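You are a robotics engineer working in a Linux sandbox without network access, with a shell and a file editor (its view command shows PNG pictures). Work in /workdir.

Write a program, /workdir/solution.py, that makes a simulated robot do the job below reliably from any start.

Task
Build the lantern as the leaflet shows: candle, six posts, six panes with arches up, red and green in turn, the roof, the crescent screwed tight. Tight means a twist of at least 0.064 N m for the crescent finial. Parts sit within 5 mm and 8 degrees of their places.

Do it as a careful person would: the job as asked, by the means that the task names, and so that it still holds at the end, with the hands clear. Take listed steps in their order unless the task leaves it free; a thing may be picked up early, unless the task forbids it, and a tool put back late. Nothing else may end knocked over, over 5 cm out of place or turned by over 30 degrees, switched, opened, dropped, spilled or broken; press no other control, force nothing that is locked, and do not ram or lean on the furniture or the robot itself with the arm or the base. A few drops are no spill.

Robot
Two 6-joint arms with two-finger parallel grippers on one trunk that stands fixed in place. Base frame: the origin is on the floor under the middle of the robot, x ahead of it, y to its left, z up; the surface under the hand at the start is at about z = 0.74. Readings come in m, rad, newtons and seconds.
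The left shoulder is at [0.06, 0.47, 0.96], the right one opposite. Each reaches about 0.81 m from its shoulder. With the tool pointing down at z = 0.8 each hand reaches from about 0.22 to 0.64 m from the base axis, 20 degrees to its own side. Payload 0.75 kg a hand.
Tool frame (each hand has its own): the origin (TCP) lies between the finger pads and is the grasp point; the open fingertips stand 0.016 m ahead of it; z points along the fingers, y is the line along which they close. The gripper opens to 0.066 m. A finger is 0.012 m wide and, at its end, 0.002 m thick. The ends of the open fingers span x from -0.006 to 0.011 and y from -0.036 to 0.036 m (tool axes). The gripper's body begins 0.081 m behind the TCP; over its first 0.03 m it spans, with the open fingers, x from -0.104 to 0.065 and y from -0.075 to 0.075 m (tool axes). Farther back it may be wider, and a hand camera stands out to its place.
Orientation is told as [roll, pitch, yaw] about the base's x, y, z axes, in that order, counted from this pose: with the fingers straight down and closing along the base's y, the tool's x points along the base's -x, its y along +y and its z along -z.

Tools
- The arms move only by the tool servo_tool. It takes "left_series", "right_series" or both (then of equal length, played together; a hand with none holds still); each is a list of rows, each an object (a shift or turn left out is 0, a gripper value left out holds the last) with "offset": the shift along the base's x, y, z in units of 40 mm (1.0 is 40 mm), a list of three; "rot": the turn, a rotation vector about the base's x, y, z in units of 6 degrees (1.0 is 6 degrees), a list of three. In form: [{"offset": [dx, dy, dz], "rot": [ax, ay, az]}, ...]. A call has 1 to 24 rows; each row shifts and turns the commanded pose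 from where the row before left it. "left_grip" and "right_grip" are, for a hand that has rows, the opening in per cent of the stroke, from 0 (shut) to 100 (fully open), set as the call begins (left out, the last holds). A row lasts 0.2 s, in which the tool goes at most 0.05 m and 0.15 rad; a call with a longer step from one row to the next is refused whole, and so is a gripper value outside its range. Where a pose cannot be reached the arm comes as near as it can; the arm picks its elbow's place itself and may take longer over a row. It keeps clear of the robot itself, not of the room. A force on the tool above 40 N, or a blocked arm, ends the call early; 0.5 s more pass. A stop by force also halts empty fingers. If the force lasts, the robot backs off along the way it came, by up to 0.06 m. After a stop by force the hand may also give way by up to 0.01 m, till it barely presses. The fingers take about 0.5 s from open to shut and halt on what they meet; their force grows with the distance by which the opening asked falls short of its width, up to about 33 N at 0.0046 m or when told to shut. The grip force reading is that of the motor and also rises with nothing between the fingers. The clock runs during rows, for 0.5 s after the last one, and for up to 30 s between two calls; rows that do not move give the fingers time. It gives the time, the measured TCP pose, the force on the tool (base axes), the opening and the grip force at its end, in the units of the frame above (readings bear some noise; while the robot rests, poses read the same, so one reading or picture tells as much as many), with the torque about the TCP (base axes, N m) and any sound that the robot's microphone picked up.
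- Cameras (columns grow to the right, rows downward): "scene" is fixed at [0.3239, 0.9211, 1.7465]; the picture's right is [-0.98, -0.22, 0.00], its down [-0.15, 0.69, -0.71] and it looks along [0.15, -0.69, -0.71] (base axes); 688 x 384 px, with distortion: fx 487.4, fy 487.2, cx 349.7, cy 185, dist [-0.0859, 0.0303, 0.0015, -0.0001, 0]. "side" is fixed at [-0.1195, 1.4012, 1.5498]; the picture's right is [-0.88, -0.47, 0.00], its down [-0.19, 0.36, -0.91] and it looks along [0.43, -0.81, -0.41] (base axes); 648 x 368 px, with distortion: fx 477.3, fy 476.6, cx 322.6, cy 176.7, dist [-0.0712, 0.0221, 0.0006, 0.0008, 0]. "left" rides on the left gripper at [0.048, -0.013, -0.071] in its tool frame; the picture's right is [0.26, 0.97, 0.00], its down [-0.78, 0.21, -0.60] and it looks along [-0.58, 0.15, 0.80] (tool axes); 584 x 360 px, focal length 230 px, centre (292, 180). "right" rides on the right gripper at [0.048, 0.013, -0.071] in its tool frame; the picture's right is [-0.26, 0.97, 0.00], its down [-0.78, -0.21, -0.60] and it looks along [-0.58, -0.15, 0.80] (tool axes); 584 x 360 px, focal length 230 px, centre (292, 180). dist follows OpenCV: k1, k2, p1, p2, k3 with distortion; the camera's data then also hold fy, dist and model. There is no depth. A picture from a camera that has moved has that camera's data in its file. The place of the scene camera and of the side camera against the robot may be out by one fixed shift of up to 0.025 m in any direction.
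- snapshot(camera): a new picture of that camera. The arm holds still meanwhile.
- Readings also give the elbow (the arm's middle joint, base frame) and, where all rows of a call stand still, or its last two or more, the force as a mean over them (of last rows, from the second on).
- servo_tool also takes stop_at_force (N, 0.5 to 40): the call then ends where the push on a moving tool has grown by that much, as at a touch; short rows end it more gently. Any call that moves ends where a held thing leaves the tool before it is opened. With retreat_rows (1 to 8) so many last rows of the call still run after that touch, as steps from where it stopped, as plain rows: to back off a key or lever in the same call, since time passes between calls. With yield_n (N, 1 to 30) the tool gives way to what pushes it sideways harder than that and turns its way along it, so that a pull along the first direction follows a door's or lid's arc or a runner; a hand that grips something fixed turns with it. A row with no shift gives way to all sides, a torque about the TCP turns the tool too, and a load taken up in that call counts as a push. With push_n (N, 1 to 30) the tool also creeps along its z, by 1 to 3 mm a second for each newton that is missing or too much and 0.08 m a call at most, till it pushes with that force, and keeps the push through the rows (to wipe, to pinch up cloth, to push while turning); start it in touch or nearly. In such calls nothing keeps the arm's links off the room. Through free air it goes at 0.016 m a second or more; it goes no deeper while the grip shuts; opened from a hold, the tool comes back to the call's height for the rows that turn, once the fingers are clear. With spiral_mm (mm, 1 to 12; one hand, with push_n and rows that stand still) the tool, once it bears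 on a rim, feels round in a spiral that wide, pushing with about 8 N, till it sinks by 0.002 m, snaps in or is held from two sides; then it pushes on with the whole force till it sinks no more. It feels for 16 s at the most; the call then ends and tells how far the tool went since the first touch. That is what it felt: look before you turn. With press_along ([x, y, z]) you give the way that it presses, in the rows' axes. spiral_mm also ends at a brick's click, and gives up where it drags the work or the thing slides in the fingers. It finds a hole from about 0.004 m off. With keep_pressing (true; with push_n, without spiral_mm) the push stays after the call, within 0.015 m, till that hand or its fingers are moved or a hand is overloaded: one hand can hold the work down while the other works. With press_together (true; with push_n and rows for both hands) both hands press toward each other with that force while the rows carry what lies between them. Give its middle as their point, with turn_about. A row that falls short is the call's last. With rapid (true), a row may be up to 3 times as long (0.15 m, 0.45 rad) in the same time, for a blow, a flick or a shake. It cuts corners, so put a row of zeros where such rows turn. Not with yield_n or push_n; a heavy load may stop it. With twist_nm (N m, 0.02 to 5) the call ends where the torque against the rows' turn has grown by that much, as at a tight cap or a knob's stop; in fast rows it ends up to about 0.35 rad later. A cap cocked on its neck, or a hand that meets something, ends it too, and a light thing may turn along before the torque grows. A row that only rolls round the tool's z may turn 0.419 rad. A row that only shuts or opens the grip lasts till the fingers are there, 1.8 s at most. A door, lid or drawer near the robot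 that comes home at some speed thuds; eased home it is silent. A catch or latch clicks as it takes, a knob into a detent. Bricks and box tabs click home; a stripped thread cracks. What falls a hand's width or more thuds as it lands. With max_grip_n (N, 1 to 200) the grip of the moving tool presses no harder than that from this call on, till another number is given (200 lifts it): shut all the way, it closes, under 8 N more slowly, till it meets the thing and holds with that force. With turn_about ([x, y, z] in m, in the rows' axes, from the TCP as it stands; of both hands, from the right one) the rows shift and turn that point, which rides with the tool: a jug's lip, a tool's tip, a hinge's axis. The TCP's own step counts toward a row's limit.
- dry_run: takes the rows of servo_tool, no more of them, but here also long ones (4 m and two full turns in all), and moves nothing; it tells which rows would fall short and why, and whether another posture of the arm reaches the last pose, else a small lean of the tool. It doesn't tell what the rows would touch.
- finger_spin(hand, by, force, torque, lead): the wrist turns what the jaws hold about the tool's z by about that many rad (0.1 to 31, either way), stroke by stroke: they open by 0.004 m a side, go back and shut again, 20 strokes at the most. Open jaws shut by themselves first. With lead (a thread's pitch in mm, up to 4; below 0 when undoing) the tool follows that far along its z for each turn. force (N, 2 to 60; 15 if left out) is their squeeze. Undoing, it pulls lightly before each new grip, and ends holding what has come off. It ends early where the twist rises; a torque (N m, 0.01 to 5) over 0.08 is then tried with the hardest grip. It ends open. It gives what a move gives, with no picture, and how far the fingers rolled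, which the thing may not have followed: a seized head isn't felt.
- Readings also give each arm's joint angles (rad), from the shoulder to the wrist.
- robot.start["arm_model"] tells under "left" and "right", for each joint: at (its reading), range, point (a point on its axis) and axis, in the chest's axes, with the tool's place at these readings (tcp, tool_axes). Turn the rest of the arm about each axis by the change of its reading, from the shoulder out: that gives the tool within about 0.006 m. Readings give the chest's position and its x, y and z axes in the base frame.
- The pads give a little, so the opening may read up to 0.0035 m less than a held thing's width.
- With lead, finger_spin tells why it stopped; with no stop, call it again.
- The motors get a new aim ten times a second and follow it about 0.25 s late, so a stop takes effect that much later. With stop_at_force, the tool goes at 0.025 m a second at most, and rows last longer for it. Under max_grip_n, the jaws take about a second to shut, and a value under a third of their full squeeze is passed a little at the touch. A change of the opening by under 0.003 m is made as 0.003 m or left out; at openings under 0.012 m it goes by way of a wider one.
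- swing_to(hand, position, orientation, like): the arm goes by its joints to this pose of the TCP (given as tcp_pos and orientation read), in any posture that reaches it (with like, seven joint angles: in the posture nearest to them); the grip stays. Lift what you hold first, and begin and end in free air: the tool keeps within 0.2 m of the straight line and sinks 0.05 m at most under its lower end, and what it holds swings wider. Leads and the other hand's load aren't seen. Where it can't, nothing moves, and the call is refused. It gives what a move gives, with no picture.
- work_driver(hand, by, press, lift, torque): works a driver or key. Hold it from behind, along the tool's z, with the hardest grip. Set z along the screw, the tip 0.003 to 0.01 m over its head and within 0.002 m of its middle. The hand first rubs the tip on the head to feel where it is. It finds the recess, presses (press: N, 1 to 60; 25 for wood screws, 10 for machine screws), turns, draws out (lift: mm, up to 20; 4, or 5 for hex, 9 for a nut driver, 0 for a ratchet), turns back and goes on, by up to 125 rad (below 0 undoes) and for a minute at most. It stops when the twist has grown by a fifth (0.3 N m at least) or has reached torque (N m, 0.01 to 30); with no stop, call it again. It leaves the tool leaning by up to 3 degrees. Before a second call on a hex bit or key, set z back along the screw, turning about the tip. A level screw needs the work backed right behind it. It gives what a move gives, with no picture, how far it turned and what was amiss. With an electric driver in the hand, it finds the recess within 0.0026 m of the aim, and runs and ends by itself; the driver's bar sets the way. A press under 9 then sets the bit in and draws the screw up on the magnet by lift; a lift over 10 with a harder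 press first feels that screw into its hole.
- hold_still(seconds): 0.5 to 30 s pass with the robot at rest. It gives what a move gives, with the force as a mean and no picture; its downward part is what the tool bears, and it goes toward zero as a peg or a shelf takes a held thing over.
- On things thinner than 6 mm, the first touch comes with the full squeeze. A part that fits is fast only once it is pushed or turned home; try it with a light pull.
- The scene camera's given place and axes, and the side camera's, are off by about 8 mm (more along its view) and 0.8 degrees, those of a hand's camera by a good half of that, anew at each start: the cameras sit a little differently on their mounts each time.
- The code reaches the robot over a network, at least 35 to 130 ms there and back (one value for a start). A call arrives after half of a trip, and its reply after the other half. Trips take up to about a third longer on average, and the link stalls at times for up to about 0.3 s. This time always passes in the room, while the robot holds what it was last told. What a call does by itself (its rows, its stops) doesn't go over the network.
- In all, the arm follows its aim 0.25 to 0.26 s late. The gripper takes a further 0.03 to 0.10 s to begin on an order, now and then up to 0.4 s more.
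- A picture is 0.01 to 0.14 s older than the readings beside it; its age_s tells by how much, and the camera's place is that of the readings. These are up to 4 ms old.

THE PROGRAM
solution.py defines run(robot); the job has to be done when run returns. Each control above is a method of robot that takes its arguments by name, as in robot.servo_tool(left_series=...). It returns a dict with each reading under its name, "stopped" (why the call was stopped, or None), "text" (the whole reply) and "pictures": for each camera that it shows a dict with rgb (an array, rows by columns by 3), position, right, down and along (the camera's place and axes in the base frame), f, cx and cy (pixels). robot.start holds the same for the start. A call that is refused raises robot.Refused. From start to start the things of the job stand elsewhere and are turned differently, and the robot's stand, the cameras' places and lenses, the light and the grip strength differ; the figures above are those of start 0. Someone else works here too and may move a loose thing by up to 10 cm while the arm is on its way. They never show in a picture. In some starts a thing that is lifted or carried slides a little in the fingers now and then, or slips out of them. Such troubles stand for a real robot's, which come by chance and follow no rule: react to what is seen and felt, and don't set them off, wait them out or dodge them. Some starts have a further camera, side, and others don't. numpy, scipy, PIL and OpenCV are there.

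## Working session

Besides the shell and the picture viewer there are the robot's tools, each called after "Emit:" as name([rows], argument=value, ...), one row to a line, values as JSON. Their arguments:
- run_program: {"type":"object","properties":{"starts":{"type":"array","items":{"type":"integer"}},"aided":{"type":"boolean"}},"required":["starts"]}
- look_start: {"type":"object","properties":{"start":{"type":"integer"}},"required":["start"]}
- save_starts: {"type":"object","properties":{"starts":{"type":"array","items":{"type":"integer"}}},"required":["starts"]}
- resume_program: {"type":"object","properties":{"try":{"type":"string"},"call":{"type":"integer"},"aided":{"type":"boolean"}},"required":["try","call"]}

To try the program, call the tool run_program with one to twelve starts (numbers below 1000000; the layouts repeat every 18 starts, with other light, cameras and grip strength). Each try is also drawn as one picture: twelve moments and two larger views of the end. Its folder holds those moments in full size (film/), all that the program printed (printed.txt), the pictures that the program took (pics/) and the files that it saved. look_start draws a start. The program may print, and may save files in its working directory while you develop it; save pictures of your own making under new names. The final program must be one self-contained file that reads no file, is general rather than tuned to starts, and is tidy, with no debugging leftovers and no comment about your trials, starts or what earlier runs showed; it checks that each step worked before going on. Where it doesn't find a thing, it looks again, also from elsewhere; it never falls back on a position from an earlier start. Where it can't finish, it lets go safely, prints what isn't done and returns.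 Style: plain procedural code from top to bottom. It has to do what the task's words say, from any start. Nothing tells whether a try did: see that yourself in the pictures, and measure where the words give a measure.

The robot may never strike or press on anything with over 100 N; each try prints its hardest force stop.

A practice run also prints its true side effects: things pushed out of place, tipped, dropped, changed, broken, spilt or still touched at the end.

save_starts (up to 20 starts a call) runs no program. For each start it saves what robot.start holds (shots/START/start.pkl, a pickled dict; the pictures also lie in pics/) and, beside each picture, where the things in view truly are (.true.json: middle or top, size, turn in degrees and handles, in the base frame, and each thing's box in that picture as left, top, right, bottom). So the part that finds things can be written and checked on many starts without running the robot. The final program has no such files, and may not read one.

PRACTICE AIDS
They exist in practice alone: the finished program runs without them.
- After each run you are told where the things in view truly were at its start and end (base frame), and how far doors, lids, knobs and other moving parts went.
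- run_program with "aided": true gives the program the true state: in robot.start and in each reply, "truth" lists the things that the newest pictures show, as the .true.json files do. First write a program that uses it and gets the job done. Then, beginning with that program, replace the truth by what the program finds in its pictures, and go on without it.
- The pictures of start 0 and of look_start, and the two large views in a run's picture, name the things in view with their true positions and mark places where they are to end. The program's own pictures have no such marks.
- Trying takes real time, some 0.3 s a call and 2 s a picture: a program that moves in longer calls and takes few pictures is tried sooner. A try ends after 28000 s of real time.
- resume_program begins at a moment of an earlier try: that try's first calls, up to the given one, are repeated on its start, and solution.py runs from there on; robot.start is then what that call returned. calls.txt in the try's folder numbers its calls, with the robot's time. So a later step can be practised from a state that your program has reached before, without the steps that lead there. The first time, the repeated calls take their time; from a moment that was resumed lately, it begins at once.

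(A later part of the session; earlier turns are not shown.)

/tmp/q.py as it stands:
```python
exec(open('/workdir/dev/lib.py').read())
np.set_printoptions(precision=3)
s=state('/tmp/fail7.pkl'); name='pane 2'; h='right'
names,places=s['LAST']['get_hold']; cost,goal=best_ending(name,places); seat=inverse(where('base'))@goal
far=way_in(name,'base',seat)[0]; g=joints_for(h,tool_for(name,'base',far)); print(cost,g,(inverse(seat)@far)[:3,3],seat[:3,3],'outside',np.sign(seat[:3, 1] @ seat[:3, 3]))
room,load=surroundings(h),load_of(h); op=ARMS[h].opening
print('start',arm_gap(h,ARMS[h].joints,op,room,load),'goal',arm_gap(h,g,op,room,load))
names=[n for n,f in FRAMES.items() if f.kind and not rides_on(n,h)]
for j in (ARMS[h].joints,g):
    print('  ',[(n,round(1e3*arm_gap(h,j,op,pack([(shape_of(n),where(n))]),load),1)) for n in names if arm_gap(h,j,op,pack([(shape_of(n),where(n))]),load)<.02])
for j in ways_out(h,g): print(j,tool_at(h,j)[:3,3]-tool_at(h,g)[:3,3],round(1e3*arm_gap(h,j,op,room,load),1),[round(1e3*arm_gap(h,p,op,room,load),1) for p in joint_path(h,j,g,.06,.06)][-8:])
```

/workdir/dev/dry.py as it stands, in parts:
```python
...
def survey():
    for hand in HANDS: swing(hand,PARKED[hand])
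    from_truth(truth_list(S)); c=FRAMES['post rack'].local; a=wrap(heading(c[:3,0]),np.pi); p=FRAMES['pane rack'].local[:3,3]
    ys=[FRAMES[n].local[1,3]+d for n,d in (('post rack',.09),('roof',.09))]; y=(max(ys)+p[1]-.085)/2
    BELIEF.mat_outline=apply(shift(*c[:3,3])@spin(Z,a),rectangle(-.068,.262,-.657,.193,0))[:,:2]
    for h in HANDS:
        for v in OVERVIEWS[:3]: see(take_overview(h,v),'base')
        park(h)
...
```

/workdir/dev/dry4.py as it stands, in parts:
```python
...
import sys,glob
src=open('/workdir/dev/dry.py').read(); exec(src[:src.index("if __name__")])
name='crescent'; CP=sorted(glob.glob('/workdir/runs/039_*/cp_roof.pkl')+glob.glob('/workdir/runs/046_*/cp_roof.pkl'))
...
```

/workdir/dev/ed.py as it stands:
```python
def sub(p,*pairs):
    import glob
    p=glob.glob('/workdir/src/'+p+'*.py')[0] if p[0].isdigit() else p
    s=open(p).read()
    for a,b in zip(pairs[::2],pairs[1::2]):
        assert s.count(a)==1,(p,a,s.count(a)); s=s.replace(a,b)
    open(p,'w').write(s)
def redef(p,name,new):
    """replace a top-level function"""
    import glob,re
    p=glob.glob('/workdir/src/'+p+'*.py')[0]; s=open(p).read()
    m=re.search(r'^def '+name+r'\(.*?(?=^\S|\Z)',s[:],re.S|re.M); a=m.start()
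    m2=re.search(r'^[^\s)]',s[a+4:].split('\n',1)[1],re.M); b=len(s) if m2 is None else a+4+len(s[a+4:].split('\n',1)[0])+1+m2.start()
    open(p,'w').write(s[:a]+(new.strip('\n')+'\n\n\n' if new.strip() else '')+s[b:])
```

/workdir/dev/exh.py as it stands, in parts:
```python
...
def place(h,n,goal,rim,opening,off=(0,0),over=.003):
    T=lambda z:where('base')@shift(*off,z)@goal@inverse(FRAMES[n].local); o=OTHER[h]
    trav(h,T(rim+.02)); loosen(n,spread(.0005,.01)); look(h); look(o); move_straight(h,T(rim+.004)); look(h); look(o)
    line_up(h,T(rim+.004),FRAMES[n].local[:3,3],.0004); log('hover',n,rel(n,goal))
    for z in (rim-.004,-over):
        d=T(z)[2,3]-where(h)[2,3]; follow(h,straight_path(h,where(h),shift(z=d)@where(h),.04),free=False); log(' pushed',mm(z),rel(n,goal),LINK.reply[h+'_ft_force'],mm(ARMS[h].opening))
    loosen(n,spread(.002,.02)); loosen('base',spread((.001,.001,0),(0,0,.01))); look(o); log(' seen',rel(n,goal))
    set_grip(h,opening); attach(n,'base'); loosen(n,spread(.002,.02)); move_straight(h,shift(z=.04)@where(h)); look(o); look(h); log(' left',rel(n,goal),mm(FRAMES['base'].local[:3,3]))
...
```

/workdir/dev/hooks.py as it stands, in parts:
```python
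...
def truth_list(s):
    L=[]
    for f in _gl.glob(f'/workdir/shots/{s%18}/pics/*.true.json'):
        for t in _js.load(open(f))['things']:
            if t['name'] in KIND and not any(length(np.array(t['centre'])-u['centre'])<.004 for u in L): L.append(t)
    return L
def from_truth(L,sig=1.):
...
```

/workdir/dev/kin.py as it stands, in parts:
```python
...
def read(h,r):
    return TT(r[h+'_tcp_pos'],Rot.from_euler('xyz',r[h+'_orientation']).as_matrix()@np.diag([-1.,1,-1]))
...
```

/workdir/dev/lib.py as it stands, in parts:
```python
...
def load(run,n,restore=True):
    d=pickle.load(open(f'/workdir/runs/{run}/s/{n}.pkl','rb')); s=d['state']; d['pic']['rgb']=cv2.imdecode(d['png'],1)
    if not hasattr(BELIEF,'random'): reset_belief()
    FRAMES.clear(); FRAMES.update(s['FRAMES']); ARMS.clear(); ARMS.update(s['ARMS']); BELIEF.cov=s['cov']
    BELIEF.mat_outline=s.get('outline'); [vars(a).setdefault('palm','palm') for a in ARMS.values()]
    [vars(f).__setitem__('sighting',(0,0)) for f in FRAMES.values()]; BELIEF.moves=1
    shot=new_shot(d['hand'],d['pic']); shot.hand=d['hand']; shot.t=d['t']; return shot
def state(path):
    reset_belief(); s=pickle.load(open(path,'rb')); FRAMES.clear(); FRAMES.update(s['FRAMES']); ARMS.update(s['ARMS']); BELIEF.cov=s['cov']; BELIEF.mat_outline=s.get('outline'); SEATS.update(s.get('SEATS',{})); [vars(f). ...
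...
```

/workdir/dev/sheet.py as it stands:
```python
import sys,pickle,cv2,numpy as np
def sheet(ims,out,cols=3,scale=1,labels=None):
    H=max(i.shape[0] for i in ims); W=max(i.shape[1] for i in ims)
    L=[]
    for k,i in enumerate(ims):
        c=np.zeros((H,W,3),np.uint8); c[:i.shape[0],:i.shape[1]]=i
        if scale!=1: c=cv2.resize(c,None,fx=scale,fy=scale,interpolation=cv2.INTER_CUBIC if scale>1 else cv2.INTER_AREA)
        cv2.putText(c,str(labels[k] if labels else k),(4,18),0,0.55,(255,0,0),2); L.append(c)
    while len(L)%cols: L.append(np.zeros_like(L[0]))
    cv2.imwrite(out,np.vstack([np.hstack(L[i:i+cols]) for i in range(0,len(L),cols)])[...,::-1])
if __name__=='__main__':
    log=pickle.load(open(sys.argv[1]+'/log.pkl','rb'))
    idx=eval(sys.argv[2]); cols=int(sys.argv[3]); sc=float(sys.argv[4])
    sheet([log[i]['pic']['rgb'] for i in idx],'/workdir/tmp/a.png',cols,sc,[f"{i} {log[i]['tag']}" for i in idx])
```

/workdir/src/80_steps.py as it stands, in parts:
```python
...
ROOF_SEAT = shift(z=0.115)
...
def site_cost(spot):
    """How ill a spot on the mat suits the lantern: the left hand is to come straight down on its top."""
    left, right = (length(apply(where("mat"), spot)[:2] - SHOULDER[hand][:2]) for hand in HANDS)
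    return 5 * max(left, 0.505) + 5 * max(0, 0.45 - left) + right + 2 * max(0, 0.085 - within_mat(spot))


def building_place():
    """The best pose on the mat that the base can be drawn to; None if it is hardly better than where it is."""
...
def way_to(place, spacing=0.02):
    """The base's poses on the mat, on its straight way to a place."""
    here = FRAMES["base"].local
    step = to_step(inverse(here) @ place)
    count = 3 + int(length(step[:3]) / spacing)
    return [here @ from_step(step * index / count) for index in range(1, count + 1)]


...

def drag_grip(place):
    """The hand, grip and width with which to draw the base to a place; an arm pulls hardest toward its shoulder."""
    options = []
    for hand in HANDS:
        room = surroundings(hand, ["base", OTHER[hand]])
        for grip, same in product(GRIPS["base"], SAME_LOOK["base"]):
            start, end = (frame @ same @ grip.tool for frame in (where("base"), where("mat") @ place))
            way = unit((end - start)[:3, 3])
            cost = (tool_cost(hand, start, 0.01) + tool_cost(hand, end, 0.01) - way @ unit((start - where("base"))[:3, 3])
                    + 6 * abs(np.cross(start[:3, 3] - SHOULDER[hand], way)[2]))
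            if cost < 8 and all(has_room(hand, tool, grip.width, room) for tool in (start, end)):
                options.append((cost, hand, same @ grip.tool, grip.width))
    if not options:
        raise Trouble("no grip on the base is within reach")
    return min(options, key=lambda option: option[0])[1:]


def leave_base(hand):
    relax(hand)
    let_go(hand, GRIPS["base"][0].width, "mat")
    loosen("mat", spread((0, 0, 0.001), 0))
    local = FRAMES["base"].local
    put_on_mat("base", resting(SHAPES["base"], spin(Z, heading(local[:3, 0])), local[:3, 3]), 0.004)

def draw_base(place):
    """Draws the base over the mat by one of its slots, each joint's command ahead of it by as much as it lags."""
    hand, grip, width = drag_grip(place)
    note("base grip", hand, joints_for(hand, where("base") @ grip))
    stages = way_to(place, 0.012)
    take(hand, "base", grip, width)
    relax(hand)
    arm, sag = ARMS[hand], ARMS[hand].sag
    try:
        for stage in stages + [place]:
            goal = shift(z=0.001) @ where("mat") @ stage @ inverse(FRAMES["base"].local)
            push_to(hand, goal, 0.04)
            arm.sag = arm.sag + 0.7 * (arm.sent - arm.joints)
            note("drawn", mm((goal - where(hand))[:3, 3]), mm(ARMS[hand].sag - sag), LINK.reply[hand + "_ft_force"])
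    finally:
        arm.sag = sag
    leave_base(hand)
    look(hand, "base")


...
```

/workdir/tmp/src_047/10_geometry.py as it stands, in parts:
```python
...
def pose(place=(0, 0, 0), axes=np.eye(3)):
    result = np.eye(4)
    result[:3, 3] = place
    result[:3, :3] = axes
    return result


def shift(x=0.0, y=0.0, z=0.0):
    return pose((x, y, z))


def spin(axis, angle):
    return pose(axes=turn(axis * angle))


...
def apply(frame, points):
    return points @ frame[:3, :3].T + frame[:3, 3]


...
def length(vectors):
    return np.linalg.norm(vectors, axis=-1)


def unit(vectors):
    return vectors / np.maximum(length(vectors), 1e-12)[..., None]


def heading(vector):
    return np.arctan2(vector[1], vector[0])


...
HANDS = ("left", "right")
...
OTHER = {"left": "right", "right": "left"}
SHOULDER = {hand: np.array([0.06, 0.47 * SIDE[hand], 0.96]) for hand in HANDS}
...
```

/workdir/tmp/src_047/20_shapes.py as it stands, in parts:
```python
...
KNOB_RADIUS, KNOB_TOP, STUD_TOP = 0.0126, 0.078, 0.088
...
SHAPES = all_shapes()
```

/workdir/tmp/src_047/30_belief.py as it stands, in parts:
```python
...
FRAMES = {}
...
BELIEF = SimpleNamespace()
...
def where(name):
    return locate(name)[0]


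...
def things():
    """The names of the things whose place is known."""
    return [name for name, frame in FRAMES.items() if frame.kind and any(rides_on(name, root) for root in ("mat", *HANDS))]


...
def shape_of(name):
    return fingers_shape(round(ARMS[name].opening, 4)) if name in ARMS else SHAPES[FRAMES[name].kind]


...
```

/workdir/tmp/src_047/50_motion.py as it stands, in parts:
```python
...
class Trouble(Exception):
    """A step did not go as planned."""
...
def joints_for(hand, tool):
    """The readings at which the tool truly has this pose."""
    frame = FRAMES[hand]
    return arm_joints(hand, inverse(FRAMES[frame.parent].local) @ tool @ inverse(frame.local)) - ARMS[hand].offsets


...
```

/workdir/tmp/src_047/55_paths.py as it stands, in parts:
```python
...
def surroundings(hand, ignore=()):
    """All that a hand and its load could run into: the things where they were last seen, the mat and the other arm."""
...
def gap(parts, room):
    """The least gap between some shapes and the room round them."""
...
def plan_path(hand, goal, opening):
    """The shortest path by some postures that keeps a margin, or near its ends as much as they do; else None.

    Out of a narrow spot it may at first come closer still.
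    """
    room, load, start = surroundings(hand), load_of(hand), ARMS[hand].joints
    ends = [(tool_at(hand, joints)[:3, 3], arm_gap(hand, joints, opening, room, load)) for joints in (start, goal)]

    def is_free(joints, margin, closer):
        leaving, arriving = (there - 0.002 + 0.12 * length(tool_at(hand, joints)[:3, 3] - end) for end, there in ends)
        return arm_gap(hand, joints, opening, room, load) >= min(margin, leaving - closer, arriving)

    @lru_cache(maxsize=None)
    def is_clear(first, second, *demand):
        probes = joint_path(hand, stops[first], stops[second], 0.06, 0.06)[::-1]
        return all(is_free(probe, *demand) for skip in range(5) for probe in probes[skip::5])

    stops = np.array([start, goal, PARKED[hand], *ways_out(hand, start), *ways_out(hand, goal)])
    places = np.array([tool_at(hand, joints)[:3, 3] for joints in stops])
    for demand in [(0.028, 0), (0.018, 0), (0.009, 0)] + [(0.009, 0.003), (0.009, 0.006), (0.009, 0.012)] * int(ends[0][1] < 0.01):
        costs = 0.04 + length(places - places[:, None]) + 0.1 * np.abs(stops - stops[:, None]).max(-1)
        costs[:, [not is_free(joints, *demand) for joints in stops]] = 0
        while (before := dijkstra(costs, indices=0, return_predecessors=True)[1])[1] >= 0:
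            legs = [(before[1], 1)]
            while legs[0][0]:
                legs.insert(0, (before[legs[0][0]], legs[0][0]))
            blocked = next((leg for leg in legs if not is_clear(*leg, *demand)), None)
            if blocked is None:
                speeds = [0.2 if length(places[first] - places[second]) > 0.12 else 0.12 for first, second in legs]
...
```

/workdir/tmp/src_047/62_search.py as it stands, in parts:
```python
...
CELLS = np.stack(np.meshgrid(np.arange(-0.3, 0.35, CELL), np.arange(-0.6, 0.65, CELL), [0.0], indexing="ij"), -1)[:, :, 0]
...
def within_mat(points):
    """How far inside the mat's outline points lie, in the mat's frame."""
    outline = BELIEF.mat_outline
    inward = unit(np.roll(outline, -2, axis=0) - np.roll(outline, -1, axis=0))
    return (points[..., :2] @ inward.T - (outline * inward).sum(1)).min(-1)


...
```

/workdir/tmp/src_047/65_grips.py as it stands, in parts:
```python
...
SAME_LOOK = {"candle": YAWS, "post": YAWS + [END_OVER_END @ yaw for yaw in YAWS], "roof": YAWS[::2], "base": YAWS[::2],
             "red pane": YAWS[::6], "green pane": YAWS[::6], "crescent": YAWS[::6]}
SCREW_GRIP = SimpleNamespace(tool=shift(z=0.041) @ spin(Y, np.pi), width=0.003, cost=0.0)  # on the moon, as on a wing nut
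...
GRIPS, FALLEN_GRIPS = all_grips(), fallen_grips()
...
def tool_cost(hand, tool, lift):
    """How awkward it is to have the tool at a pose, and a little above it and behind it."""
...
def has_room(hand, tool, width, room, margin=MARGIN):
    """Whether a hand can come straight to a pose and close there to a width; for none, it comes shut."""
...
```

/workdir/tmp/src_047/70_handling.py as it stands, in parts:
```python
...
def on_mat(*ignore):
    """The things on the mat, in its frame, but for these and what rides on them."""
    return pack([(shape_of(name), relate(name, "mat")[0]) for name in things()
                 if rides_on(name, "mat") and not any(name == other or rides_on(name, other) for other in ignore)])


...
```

```bash
cd /workdir; grep -n '"stand"' src/*; cat dev/dryall.sh; cat > /tmp/p.py <<'EOF'
exec(open('/workdir/dev/ed.py').read())
sub('55','''    for demand in [(0.028, 0), (0.018, 0), (0.009, 0)] + [(0.009, 0.003), (0.009, 0.006), (0.009, 0.012)] * int(ends[0][1] < 0.01):
''','''    demands = [(0.028, 0), (0.018, 0), (0.009, 0)]
    if ends[0][1] < 0.01:
        demands += [(0.009, 0.003), (0.009, 0.006), (0.009, 0.012)]
    if ends[1][1] < 0.01:
        demands += [(0.004, demands[-1][1])]
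    for demand in demands:
''','''    Out of a narrow spot it may at first come closer still.
''','''    Out of a narrow spot it may at first come closer still; into one, half the least margin will do.
''')
sub('/workdir/dev/dry.py',"    from_truth(truth_list(S)); c=","    BELIEF.random=rg=np.random.default_rng(int(os.environ.get('SEED',0))); from_truth(truth_list(S))\n    if os.environ.get('SEED'):\n        d=pose(np.r_[rg.normal(0,.008,2),0])\n        for n in ('base','roof','candle','crescent','post rack','pane rack'): FRAMES[n].local=d@FRAMES[n].local@(spin(Z,rg.uniform(0,7)) if n in ('base','roof','candle') else np.eye(4))\n    c=")
EOF
python3 /tmp/p.py; python3 /tmp/q.py | head -2; timeout 300 python3 dev/dry.py 7
```

```text
src/20_shapes.py:299:            "turning palm": turning_palm_shape(), "limb": limb_shape(), "stand": stand_shape(), "leaflet": leaflet_shape()}
src/55_paths.py:44:    return pack(parts + [(SHAPES["stand"], np.eye(4))], where("mat")[2, 3])
cd /workdir; A=${1:-"0 1 2 3 4 8 9 10 12"}; B=${2:-"17 11 5 6 7 13 14 15 16"}
(timeout 570 python3 dev/dry.py $A > /tmp/d1.txt 2>&1 &  timeout 570 python3 dev/dry.py $B > /tmp/d2.txt 2>&1; wait); cat /tmp/d1.txt /tmp/d2.txt | uniq -f2 | sed 's/poL[^|]*|/../; s/ shots [0-9]* | ca[^|]*|//; s/paR//g' | cut -c1-300
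0.02539501740348498 [ 1.212  0.538  1.308  0.     1.296 -0.809] [-0.     0.034  0.04 ] [ 0.    -0.059  0.012] outside 1.0
start 0.014092273078858852 goal 0.007790625095367432
7 cpu 108 sim 722 shots 218 | caR0.4 e1.1 | [0.51, 0.563, 0.14] | poL0.4 e1.3 poL0.2 e1.2 poL0.2 e1.3 poL0.0 e1.4 poL0.0 e1.5 poL0.0 e1.6 | paR0.6 e0.9 paR1.0 > e1.2 paR0.4 e1.4 paR0.2 e1.2 paR0.0 e1.3 paR0.0 e1.2 | roL0.2 e1.4 | crR0.5 > thread | |
```

```bash
cd /workdir; export OMP_NUM_THREADS=1 OPENBLAS_NUM_THREADS=1; (for s in 1 3; do for n in $(seq 0 17); do echo -n "seed $s: "; SEED=$((s*100+n)) python3 dev/dry.py $n 2>&1; done; done > /tmp/d1.txt & for s in 2 4; do for n in $(seq 0 17); do echo -n "seed $s: "; SEED=$((s*100+n)) python3 dev/dry.py $n 2>&1; done; done > /tmp/d2.txt; wait); echo done
```

```text
Still running in the background as job /tmp/bash_jobs.1000/749bd3ad9b81 (pid 18918).
```

```bash
sleep 570; cat /tmp/d1.txt /tmp/d2.txt | grep -c cpu; grep -h "TROUBLE\|FAILED\|Error" /tmp/d1.txt /tmp/d2.txt | cut -c1-200 | uniq -f2
```

```text
37
seed 1:   [68] TROUBLE move_base no grip on the base is within reach
  [70] TROUBLE move_base no grip on the base is within reach
11 cpu 16 sim 83 shots 24 | caL0.6 e1.0 | [0.503, 0.716, 0.15] [0.503, 0.716, 0.15] [0.503, 0.716, 0.15] [0.503, 0.716, 0.15] [0.503, 0.716, 0.15] [0.503, 0.716, 0.15] [0.503, 0.716, 0.15] FAILED no g
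```

```bash
cd /workdir; cat /tmp/d1.txt /tmp/d2.txt | grep -c cpu; grep -h "TROUBLE\|FAILED\|Error" /tmp/d1.txt /tmp/d2.txt | cut -c1-200 | uniq -f2; cp /tmp/fail11.pkl /tmp/f11.pkl; cat > /tmp/q.py <<'EOF'
exec(open('/workdir/dev/lib.py').read())
np.set_printoptions(precision=3)
s=state('/tmp/f11.pkl'); place=building_place()
print('base',where('base')[:3,3],heading(where('base')[:3,0]),[length(where('base')[:2,3]-SHOULDER[h][:2]) for h in HANDS],'place',(where('mat')@place)[:3,3],heading(place[:3,0]))
for n in ('roof','crescent','post rack','pane rack'): print(n,where(n)[:3,3])
for hand in HANDS:
    room = surroundings(hand, ["base", OTHER[hand]]); L=[]
    for grip, same in product(GRIPS["base"], SAME_LOOK["base"]):
        start, end = (frame @ same @ grip.tool for frame in (where("base"), where("mat") @ place))
        way = unit((end - start)[:3, 3])
        c=(tool_cost(hand, start, 0.01), tool_cost(hand, end, 0.01), - way @ unit((start - where("base"))[:3, 3]), 6 * abs(np.cross(start[:3, 3] - SHOULDER[hand], way)[2]))
        L.append((sum(c),np.array(c),[has_room(hand, tool, grip.width, room) for tool in (start, end)],start[:3,3],start[2,2]))
    for l in sorted(L,key=lambda l:l[0])[:6]: print(hand,*l)
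EOF
python3 /tmp/q.py; grep -n '"base"' src/65*; sed -n '/^def tool_cost/,/^def usable/p' src/65*
```

```text
51
seed 1:   [68] TROUBLE move_base no grip on the base is within reach
  [70] TROUBLE move_base no grip on the base is within reach
11 cpu 16 sim 83 shots 24 | caL0.6 e1.0 | [0.503, 0.716, 0.15] [0.503, 0.716, 0.15] [0.503, 0.716, 0.15] [0.503, 0.716, 0.15] [0.503, 0.716, 0.15] [0.503, 0.716, 0.15] [0.503, 0.716, 0.15] FAILED no g
base [0.589 0.049 0.752] -2.776341690731614 [np.float64(0.6755378114430056), np.float64(0.7409574447412862)] place [0.438 0.138 0.752] -3.076341690731614
roof [0.608 0.279 0.752]
crescent [ 0.393 -0.009  0.769]
post rack [0.423 0.323 0.752]
pane rack [ 0.501 -0.147  0.752]
left 1.022936420445964 [ 1.072  0.53  -0.861  0.281] [False, False] [0.532 0.066 0.778] -0.6967067093471653
left 1.083282808047315 [ 0.984  0.849 -0.82   0.07 ] [np.False_, np.False_] [0.56  0.101 0.778] -0.6967067093471653
left 1.1412717583940137 [ 1.37   0.333 -0.848  0.287] [True, False] [0.531 0.065 0.78 ] -0.8253356149096779
left 1.1958210475417097 [ 1.266  0.666 -0.806  0.07 ] [True, False] [0.561 0.102 0.78 ] -0.8253356149096779
left 1.2857050121548022 [ 1.137  0.65  -0.813  0.312] [True, False] [0.531 0.062 0.783] -0.6967067093471652
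left 1.323185650845193 [ 1.046  0.972 -0.764  0.069] [True, False] [0.564 0.103 0.783] -0.6967067093471652
right inf [   inf    inf -0.158  3.981] [True, True] [0.549 0.006 0.783] -0.6967067093471652
right inf [  inf   inf 0.622 3.966] [False, True] [ 0.606 -0.007  0.783] -0.6967067093471652
right inf [  inf   inf 0.867 4.231] [False, True] [0.646 0.036 0.783] -0.6967067093471652
right inf [  inf   inf 0.22  4.589] [False, True] [0.628 0.093 0.783] -0.6967067093471652
right inf [   inf    inf -0.698  4.582] [False, False] [0.571 0.106 0.783] -0.6967067093471652
right inf [   inf    inf -0.813  4.245] [False, False] [0.531 0.062 0.783] -0.6967067093471652
11:SAME_LOOK = {"candle": YAWS, "post": YAWS + [END_OVER_END @ yaw for yaw in YAWS], "roof": YAWS[::2], "base": YAWS[::2],
39:            "base": fan(slot_pose(0) @ shift(z=0.011), 0.0093, leans=some) + fan(slot_pose(0) @ shift(z=0.011) @ YAWS[6], 0.0093, leans=some)}
93:        if min(costs) < 4 and (kind == "base" or gap(hand_parts(grip.tool, grip.width + 0.003), itself) > 0.0005):
def tool_cost(hand, tool, lift):
    """How awkward it is to have the tool at a pose, and a little above it and behind it."""
    if tool[2, 2] > -0.25:
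        return np.inf
    cost = strain(joints_for(hand, tool)) + 0.5 * np.arccos(min(1, -tool[2, 2])) ** 2
    if cost < np.inf:
        cost += 0.3 * max(strain(joints_for(hand, near)) for near in (shift(z=lift) @ tool, tool @ shift(z=-REACH_IN)))
    return cost


def has_room(hand, tool, width, room, margin=MARGIN):
    """Whether a hand can come straight to a pose and close there to a width; for none, it comes shut."""
    opening = width and opening_for(width)
    fingers, palm = hand_parts(tool, opening)
    return (gap([fingers, hand_parts(tool, width)[0]], room) > margin and gap([palm], room) > margin + 0.006
            and arm_gap(hand, joints_for(hand, tool @ shift(z=-REACH_IN / 2)), opening, room) > margin + 0.002
            and arm_gap(hand, joints_for(hand, tool @ shift(z=-REACH_IN)), opening, room) > margin + 0.004)


def likenesses(name, places):
    """The places, and the other poses there in which a thing would look the same."""
    return [place @ same for place in places for same in SAME_LOOK[FRAMES[name].kind]]


def usable_grips(hand, name, places, grips, room, margin=MARGIN):
```

```bash
cd /workdir; sleep 560; cat /tmp/d1.txt /tmp/d2.txt | grep -c cpu
```

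```text
63
```

```bash
cd /workdir; cat /tmp/d1.txt /tmp/d2.txt | grep -c cpu; grep -h "TROUBLE\|FAILED\|Error" /tmp/d1.txt /tmp/d2.txt | cut -c1-200 | uniq -f2; cat > /tmp/p.py <<'EOF'
exec(open('/workdir/dev/ed.py').read())
redef('80','drag_grip','')
redef('80','building_place','''
def drag_grip(place):
    """The hand, grip and width with which to draw the base to a place, if any; an arm pulls hardest toward its shoulder."""
    rooms, options = {hand: surroundings(hand, ["base", OTHER[hand]]) for hand in HANDS}, []
    for hand, grip, same in product(HANDS, GRIPS["base"], SAME_LOOK["base"]):
        start, end = (frame @ same @ grip.tool for frame in (where("base"), where("mat") @ place))
        way = unit((end - start)[:3, 3])
        cost = (tool_cost(hand, start, 0.01) + tool_cost(hand, end, 0.01) - way @ unit((start - where("base"))[:3, 3])
                + 6 * abs(np.cross(start[:3, 3] - SHOULDER[hand], way)[2]))
        options.append((cost, hand, same @ grip.tool, grip.width, (start, end)))
    return next(((hand, grip, width) for cost, hand, grip, width, ends in sorted(options, key=lambda option: option[0])
                 if cost < 8 and all(has_room(hand, tool, width, rooms[hand]) for tool in ends)), None)


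def building_place():
    """The best pose on the mat that the base can be drawn to; None if it is hardly better than where it is."""
    here, room = FRAMES["base"].local, on_mat("base", "crescent")
    margin, enough = min(0.008, gap([(SHAPES["base"], here)], room)), site_cost(here[:3, 3]) - 0.07
    spots = [spot for spot in CELLS[::2, ::2].reshape(-1, 3) if within_mat(spot) > 0.058 and site_cost(spot) < enough]
    places = (pose(spot, here[:3, :3]) @ spin(Z, yaw) for spot in sorted(spots, key=site_cost) for yaw in (0, 0.15, -0.15, 0.3, -0.3, 0.45, -0.45))
    clear = (place for place in places if all(gap([(SHAPES["base"], on_way)], room) > margin for on_way in way_to(place)[::-1]))
    return next(filter(drag_grip, clear), None)
''')
sub('80','''    hand, grip, width = drag_grip(place)
''','''    if not (choice := drag_grip(place)):
        raise Trouble("no grip on the base is within reach")
    hand, grip, width = choice
''')
EOF
python3 /tmp/p.py; cat > /tmp/q.py <<'EOF'
exec(open('/workdir/dev/lib.py').read())
np.set_printoptions(precision=3)
s=state('/tmp/f11.pkl'); t=time.time(); place=building_place(); print(time.time()-t,(where('mat')@place)[:3,3],heading(place[:3,0]),[length((where('mat')@place)[:2,3]-SHOULDER[h][:2]) for h in HANDS],drag_grip(place)[0])
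EOF
python3 /tmp/q.py; export OMP_NUM_THREADS=1 OPENBLAS_NUM_THREADS=1; (SEED=111 timeout 400 python3 dev/dry.py 11 > /tmp/a.txt 2>&1 & SEED=511 timeout 400 python3 dev/dry.py 11 > /tmp/b.txt 2>&1; wait); cat /tmp/a.txt /tmp/b.txt
```

```text
72
seed 1:   [68] TROUBLE move_base no grip on the base is within reach
  [70] TROUBLE move_base no grip on the base is within reach
11 cpu 16 sim 83 shots 24 | caL0.6 e1.0 | [0.503, 0.716, 0.15] [0.503, 0.716, 0.15] [0.503, 0.716, 0.15] [0.503, 0.716, 0.15] [0.503, 0.716, 0.15] [0.503, 0.716, 0.15] [0.503, 0.716, 0.15] FAILED no g
seed 4:   [69] TROUBLE move_base no grip on the base is within reach
  [71] TROUBLE move_base no grip on the base is within reach
17 cpu 42 sim 84 shots 24 | caL0.8 e0.9 | [0.545, 0.649, 0.18] [0.545, 0.649, 0.18] [0.545, 0.649, 0.18] [0.545, 0.649, 0.18] [0.545, 0.649, 0.18] [0.545, 0.649, 0.18] [0.545, 0.649, 0.18] FAILED no g
2.1210269927978516 [0.432 0.126 0.752] -2.776341690731614 [np.float64(0.506675438520558), np.float64(0.7025667228100125)] left
11 cpu 94 sim 816 shots 236 | caL0.6 e1.0 | [0.507, 0.703, 0.14] | poL0.4 e1.4 poL0.2 e1.3 poL0.2 e1.3 poL0.0 e1.4 poL0.0 e1.5 poL0.0 e1.6 | paR1.0 > e1.7 paR1.0 > e1.3 paR1.0 > e1.3 paR1.0 > e1.2 paR1.0 > e1.1 paR1.0 > e1.7 | roL0.2 e1.4 | crR0.5 > thread | |
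11 cpu 91 sim 835 shots 235 | caL0.6 e1.0 | [0.503, 0.716, 0.15] | poL0.2 e1.1 poL0.2 e1.2 poL0.0 e1.2 poL0.0 e1.3 poL0.0 e1.6 poL0.0 e1.6 | paR1.0 > e1.6 paR1.0 > e1.8 paR1.0 > e1.6 paR1.0 > e0.9 paR1.0 > e1.4 paR1.0 > e1.8 | roL0.2 e1.4 | crR0.3 > thread | |
```

```bash
cd /workdir; export OMP_NUM_THREADS=1 OPENBLAS_NUM_THREADS=1; cp /tmp/fail17.pkl /tmp/f17.pkl; sed -i 's/f11/f17/' /tmp/q.py; python3 /tmp/q.py; (for s in 417 517 617 717; do SEED=$s timeout 400 python3 dev/dry.py 17; done > /tmp/a.txt 2>&1 & for s in 817 917 1017 1117; do SEED=$s timeout 400 python3 dev/dry.py 17; done > /tmp/b.txt 2>&1; wait); cat /tmp/a.txt /tmp/b.txt | cut -c1-330
```

```text
6.673319101333618 [0.426 0.06  0.752] -2.2371533895376707 [np.float64(0.5495962154163725), np.float64(0.644093160963537)] left
  [641] TROUBLE start_thread the lantern's top is out of reach
  [645] TROUBLE start_thread the lantern's top is out of reach
  [647] TROUBLE start_thread the lantern's top is out of reach
  [649] TROUBLE start_thread the lantern's top is out of reach
  [651] TROUBLE start_thread the lantern's top is out of reach
  [653] TROUBLE start_thread the lantern's top is out of reach
  [655] TROUBLE start_thread the lantern's top is out of reach
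17 cpu 87 sim 657 shots 198 | caL0.8 e0.9 | [0.55, 0.644, 0.18] | poL0.4 e1.1 poL0.4 e1.2 poL0.2 e1.1 poL0.2 e1.3 poL0.0 e1.3 poL0.0 e1.4 | paR1.0 > e1.3 paR1.0 > e1.6 paR0.6 e1.0 paR0.6 e1.1 paR0.6 e1.0 paR0.6 e1.1 | roL0.4 e1.4 | FAILED the lantern's top is out of reach
17 cpu 91 sim 761 shots 220 | caL0.8 e1.1 | [0.537, 0.651, 0.18] | poL0.4 e1.2 poL0.4 e1.3 poL0.2 e1.2 poL0.0 e1.2 poL0.0 e1.3 poL0.0 e1.5 | paR1.0 > e1.5 paR1.0 > e1.7 paR0.6 e1.0 paR0.6 e1.0 paR0.6 e1.1 paR0.6 e1.0 | roL0.2 e1.2 | crR0.1 > thread | |
  [659] TROUBLE start_thread the lantern's top is out of reach
  [664] TROUBLE start_thread the lantern's top is out of reach
  [666] TROUBLE start_thread the lantern's top is out of reach
  [668] TROUBLE start_thread the lantern's top is out of reach
  [670] TROUBLE start_thread the lantern's top is out of reach
  [672] TROUBLE start_thread the lantern's top is out of reach
  [674] TROUBLE start_thread the lantern's top is out of reach
17 cpu 83 sim 676 shots 197 | caL0.8 e1.0 | [0.546, 0.641, 0.18] | poL0.4 e1.1 poL0.4 e1.2 poL0.4 e1.4 poL0.2 e1.4 poL0.0 e1.3 poL0.0 e1.4 | paR1.0 > e1.4 paR1.0 > e1.6 paR0.6 e1.1 paR0.6 e1.0 paR0.6 e1.2 paR0.6 e1.0 | roL0.4 e1.4 | FAILED the lantern's top is out of reach
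17 cpu 102 sim 787 shots 222 | caL0.8 e1.0 | [0.541, 0.654, 0.18] | poL0.4 e1.1 poL0.4 e1.3 poL0.2 e1.2 poL0.2 e1.4 poL0.0 e1.3 poL0.0 e1.5 | paR1.0 > e1.4 paR1.0 > e1.6 paR0.6 e1.0 paR0.6 e1.0 paR0.6 e1.0 paR0.6 e1.0 | roL0.4 e1.4 | crR0.1 > thread | |
17 cpu 98 sim 775 shots 220 | caL0.8 e1.1 | [0.541, 0.654, 0.18] | poL0.4 e1.1 poL0.4 e1.2 poL0.2 e1.2 poL0.2 e1.4 poL0.0 e1.4 poL0.0 e1.4 | paR1.0 > e1.4 paR1.0 > e1.6 paR0.6 e1.0 paR0.6 e1.0 paR0.6 e1.0 paR0.6 e1.0 | roL0.4 e1.4 | crR0.1 > thread | |
17 cpu 100 sim 798 shots 224 | caL0.8 e1.0 | [0.54, 0.662, 0.18] | poL0.4 e1.1 poL0.4 e1.3 poL0.4 e1.4 poL0.0 e1.2 poL0.0 e1.3 poL0.0 e1.5 | paR1.0 > e1.5 paR1.0 > e1.6 paR0.6 e1.0 paR0.6 e0.8 paR0.6 e1.0 paR1.0 > e1.6 | roL0.4 e1.4 | crR0.1 > thread | |
  [651] TROUBLE start_thread the lantern's top is out of reach
  [655] TROUBLE start_thread the lantern's top is out of reach
  [657] TROUBLE start_thread the lantern's top is out of reach
  [659] TROUBLE start_thread the lantern's top is out of reach
  [661] TROUBLE start_thread the lantern's top is out of reach
  [663] TROUBLE start_thread the lantern's top is out of reach
  [665] TROUBLE start_thread the lantern's top is out of reach
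17 cpu 92 sim 667 shots 198 | caL0.8 e1.0 | [0.563, 0.638, 0.17] | poL0.6 e1.3 poL0.4 e1.2 poL0.4 e1.2 poL0.2 e1.3 poL0.2 e1.4 poL0.0 e1.3 | paR1.0 > e1.4 paR1.0 > e1.5 paR0.6 e1.2 paR0.6 e1.0 paR0.6 e1.2 paR0.6 e1.0 | roL0.4 e1.3 | FAILED the lantern's top is out of reach
  [683] TROUBLE start_thread the lantern's top is out of reach
  [687] TROUBLE start_thread the lantern's top is out of reach
  [689] TROUBLE start_thread the lantern's top is out of reach
  [691] TROUBLE start_thread the lantern's top is out of reach
  [693] TROUBLE start_thread the lantern's top is out of reach
  [695] TROUBLE start_thread the lantern's top is out of reach
  [697] TROUBLE start_thread the lantern's top is out of reach
17 cpu 87 sim 699 shots 198 | caL0.8 e0.9 | [0.55, 0.636, 0.18] | poL0.4 e1.1 poL0.4 e1.3 poL0.4 e1.3 poL0.0 e1.2 poL0.0 e1.2 poL0.0 e1.4 | paR1.0 > e1.5 paR1.0 > e1.6 paR0.4 e1.0 paR0.6 e1.0 paR0.4 e1.1 paR0.4 e0.9 | roL0.4 e1.4 | FAILED the lantern's top is out of reach
```

```bash
cd /workdir; cat > /tmp/q.py <<'EOF'
exec(open('/workdir/dev/lib.py').read())
np.set_printoptions(precision=3)
s=state('/tmp/f17.pkl'); place=building_place()
S=1100; im=np.full((int(.62*S),int(1.15*S),3),255,np.uint8)
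px=lambda p:(int((.6-p[1])*S),int((.75-p[0])*S))
cv2.polylines(im,[np.array([px(apply(where('mat'),np.r_[c,0])) for c in BELIEF.mat_outline])],1,(200,100,0),1)
for n in things():
    for p in apply(where(n),shape_of(n).cloud): cv2.circle(im,px(p),1,(0,0,0),-1)
for p in apply(where('mat')@place,SHAPES['base'].cloud): cv2.circle(im,px(p),1,(0,0,255),-1)
for h in HANDS:
    for r in (.505,.545): cv2.circle(im,px(SHOULDER[h]),int(r*S),(0,160,0),1)
for p in SHAPES['stand'].cloud: cv2.circle(im,px(p),1,(150,150,150),-1)
cv2.imwrite('/tmp/s.png',im)
print(BELIEF.mat_outline+where('mat')[:2,3]); 
for n in ('base','roof','crescent','post rack','pane rack'): print(n,where(n)[:3,3])
for d in np.arange(.5,.58,.01):
    p=SHOULDER['left']*(1,1,0)+unit(np.array([.37,-.41,0]))*d+Z*.752; t=pose(p)@ROOF_SEAT@shift(z=STUD_TOP + 0.015) @ SCREW_GRIP.tool; print(round(d,3),joints_for('left',t))
EOF
python3 /tmp/q.py
```

```text
[[ 0.349 -0.404]
 [ 0.679 -0.415]
 [ 0.709  0.434]
 [ 0.379  0.446]]
base [0.594 0.03  0.752]
roof [0.634 0.332 0.752]
crescent [ 0.472 -0.132  0.769]
post rack [0.44  0.251 0.752]
pane rack [ 0.503 -0.221  0.752]
0.5 [-0.837  0.518  0.987  0.     1.637 -0.837]
0.51 [-0.837  0.566  0.906  0.     1.67  -0.837]
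0.52 [-0.837  0.618  0.815  0.     1.708 -0.837]
0.53 [-0.837  0.679  0.708  0.     1.755 -0.837]
0.54 [-0.837  0.753  0.572  0.     1.816 -0.837]
0.55 [-0.837  0.876  0.338  0.     1.927 -0.837]
0.56 [-0.837  0.952  0.197  0.     1.992 -0.837]
0.57 [-0.837  0.959  0.197  0.     1.985 -0.837]
```

View /tmp/s.png

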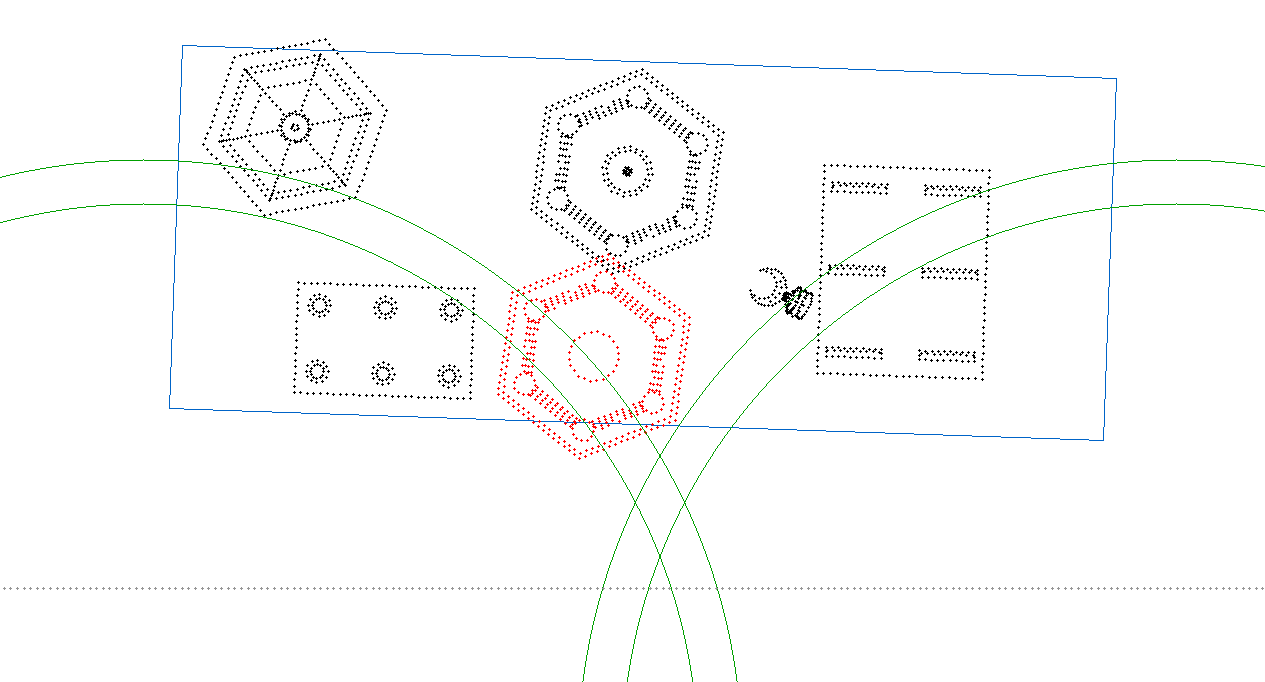

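```bash
cd /workdir; for d in runs/0[34][0-9]_start*; do n=${d##*start}; n=${n%%_*}; [ -f $d/log.txt ] && echo "$((n%18)) $(basename $d) $(grep 'base at' $d/log.txt | tail -1 | sed 's/np.float64//g; s/.*base at//')"; done | sort -n | awk 'NF>2{k=$1; a[k]=a[k]" "$3} END{for(k in a) print k,a[k]}' | tr -d '[(),' | sort -n; python3 - <<'EOF'
import json,glob
seen={}
for f in glob.glob('/workdir/shots/17/pics/*.true.json'):
    for t in json.load(open(f))['things']: seen.setdefault(t['name'],t)
for k,t in seen.items(): print(k,{a:b for a,b in t.items() if a in('centre','size','top','yaw')})
EOF
grep -n "def within_mat" -A6 src/*.py; grep -n "CELLS" src/*.py | head -3
```

```text
0  0.53 0.53 0.53 0.533
1  0.501 0.502 0.499
2  0.501 0.504
3  0.529 0.525 0.525
4  0.516 0.517
5  0.499 0.505 0.502 0.521 0.502 0.506
6  0.517 0.517 0.514
7  0.523 0.506 0.523
8  0.525 0.53 0.527 0.53
9  0.506 0.505 0.506
10  0.6 0.504 0.502 0.503
11  0.497 0.502 0.502 0.503
12  0.524 0.52
13  0.517 0.519 0.523
14  0.505 0.522
15  0.524 0.52
16  0.523
17  0.529 0.549 0.529
lantern base {'centre': [0.589, 0.039, 0.768], 'size': [0.188, 0.163, 0.032], 'yaw': -93.0}
battery candle {'centre': [0.365, 0.075, 0.785], 'size': [0.038, 0.038, 0.066], 'yaw': -57.0}
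brass post {'centre': [0.407, 0.321, 0.817], 'size': [0.012, 0.012, 0.115], 'yaw': -92.0}
red pane {'centre': [0.424, -0.167, 0.816], 'size': [0.047, 0.003, 0.112], 'yaw': -92.0}
green pane {'centre': [0.499, -0.169, 0.816], 'size': [0.047, 0.003, 0.112], 'yaw': -92.0}
lantern roof {'centre': [0.629, 0.341, 0.796], 'size': [0.169, 0.146, 0.088], 'yaw': 2.0}
crescent finial {'centre': [0.479, -0.098, 0.761], 'size': [0.034, 0.027, 0.054], 'yaw': 153.0}
src/62_search.py:74:def within_mat(points):
src/62_search.py-75-    """How far inside the mat's outline points lie, in the mat's frame."""
src/62_search.py-76-    outline = BELIEF.mat_outline
src/62_search.py-77-    inward = unit(np.roll(outline, -2, axis=0) - np.roll(outline, -1, axis=0))
src/62_search.py-78-    return (points[..., :2] @ inward.T - (outline * inward).sum(1)).min(-1)
src/62_search.py-79-
src/62_search.py-80-
src/62_search.py:6:CELLS = np.stack(np.meshgrid(np.arange(-0.3, 0.35, CELL), np.arange(-0.6, 0.65, CELL), [0.0], indexing="ij"), -1)[:, :, 0]
src/62_search.py:39:    points = apply(shot.mat, CELLS)
src/62_search.py:51:    return np.round((points - CELLS[0, 0])[..., 1::-1] / CELL).astype(np.int32)
```

```bash
cd /workdir; for d in runs/0[34][0-9]_start*; do n=${d##*start}; n=${n%%_*}; [ -f $d/log.txt ] && [ $((n%18)) = 17 ] && { echo $d; grep -E 'base at|building place|CHECKPOINT (started|tight)|TROUBLE' $d/log.txt | sed 's/np.float64//g' | cut -c1-120; }; done; grep -n "mat\b" src/62_search.py | head -20; grep -rhoE '"name": "[^"]*"' shots/*/pics/*.true.json | sort | uniq -c | sort -rn | head -20
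```

```text
runs/033_start17
[ 115.4 c65] base at [(0.68), (0.743)]
[ 115.4 c65] building place [420.    78.   751.87] [(0.532), (0.656)]
[ 134.8 c73] TROUBLE move_base stopped in row 11 (left hand): the held thing left the tool; the commanded pose is now th
[ 163.1 c93] base at [(0.642), (0.722)]
[ 163.1 c93] building place [420.    78.   753.36] [(0.532), (0.656)]
[ 179.7 c101] TROUBLE move_base stopped in row 15 (left hand): the held thing left the tool; the commanded pose is now t
[ 214.6 c122] base at [(0.529), (0.68)]
[ 985.0 c677] CHECKPOINT started call 677
[1253.1 c867] CHECKPOINT tight call 867
runs/038_start89
[ 117.7 c74] base at [(0.681), (0.744)]
[ 117.7 c74] building place [420.    78.   754.28] [(0.532), (0.656)]
[ 186.8 c120] base at [(0.562), (0.666)]
[ 186.8 c120] building place [420.    72.   752.26] [(0.537), (0.651)]
[ 218.8 c140] base at [(0.549), (0.646)]
runs/040_start215
[  84.8 c40] TROUBLE let go for practice
[ 161.8 c83] TROUBLE let go for practice
runs/042_start233
[ 129.4 c87] base at [(0.68), (0.745)]
[ 129.4 c87] building place [420.    78.   753.44] [(0.532), (0.656)]
[ 164.1 c109] TROUBLE move_base stopped in row 3 (left hand): the held thing left the tool; the commanded pose is now th
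[ 199.6 c130] base at [(0.627), (0.702)]
[ 199.6 c130] building place [420.    84.   752.04] [(0.528), (0.661)]
[ 232.1 c155] base at [(0.529), (0.662)]
[ 254.9 c167] TROUBLE install let go for practice
[ 799.8 c576] TROUBLE install let go for practice
[1344.6 c1002] TROUBLE start_thread let go for practice
[1410.1 c1028] TROUBLE start_thread no grip on the crescent is within reach
[1419.0 c1033] TROUBLE start_thread no grip on the crescent is within reach
[1423.7 c1037] TROUBLE start_thread no grip on the crescent is within reach
[1429.4 c1041] TROUBLE start_thread no grip on the crescent is within reach
1:# ---------------------------------------------------------------- searching the mat
2:# Pictures are laid on a map of the table, in the mat's frame. Where none of them shows the
3:# blue mat, something stands on it; footprints are matched there and checked by a fit.
15:# How a thing can rest on the mat, and how often it then looks the same in a full turn.
24:    point = np.array([x, y * SIDE[hand], where("mat")[2, 3]])
35:    """Notes where a shot was taken from, and which cells it shows as mat (1) and as something else (-1)."""
37:    shot.mat = inverse(tool_at(shot.hand, shot.joints) @ mount) @ where("mat")
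39:    points = apply(shot.mat, CELLS)
44:    of_mat = np.median(tints[shown & (tints[..., 0] >= np.percentile(tints[shown, 0], 88))], axis=0)
45:    shot.cells = np.where(length(tints - of_mat) < 0.024, 1, -1 * (colours[..., :2].max(2) > 0.3)) * shown
59:    """1 where something unknown stands on the mat, -1 on the bare mat, and 0 where nothing is to be found."""
69:        if FRAMES[name].parent == "mat":
74:def within_mat(points):
75:    """How far inside the mat's outline points lie, in the mat's frame."""
82:    """The pose of a shape that rests on the mat with these axes, its middle over a place."""
88:    """The poses on the mat at which a shape's footprint suits the map best: a few turns at each of a few places."""
107:    """Fits a thing near a pose on the mat, in the shots that show it best: the merit, and the best shot and fit."""
111:        blockers = shot.fingers + [(other, shot.mat @ local, 0.001) for other, local in load_of("mat")]
112:        points = apply(shot.mat @ place, shape.cloud[::1 + len(shape.cloud) // 60])
115:            riders = [(rider, shot.mat @ place @ local, 0.002) for rider, local in load_of(name)]
   1392 "name": "brass post"
    696 "name": "red pane"
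    696 "name": "green pane"
    232 "name": "lantern roof"
    232 "name": "lantern base"
    232 "name": "crescent finial"
    232 "name": "battery candle"
```

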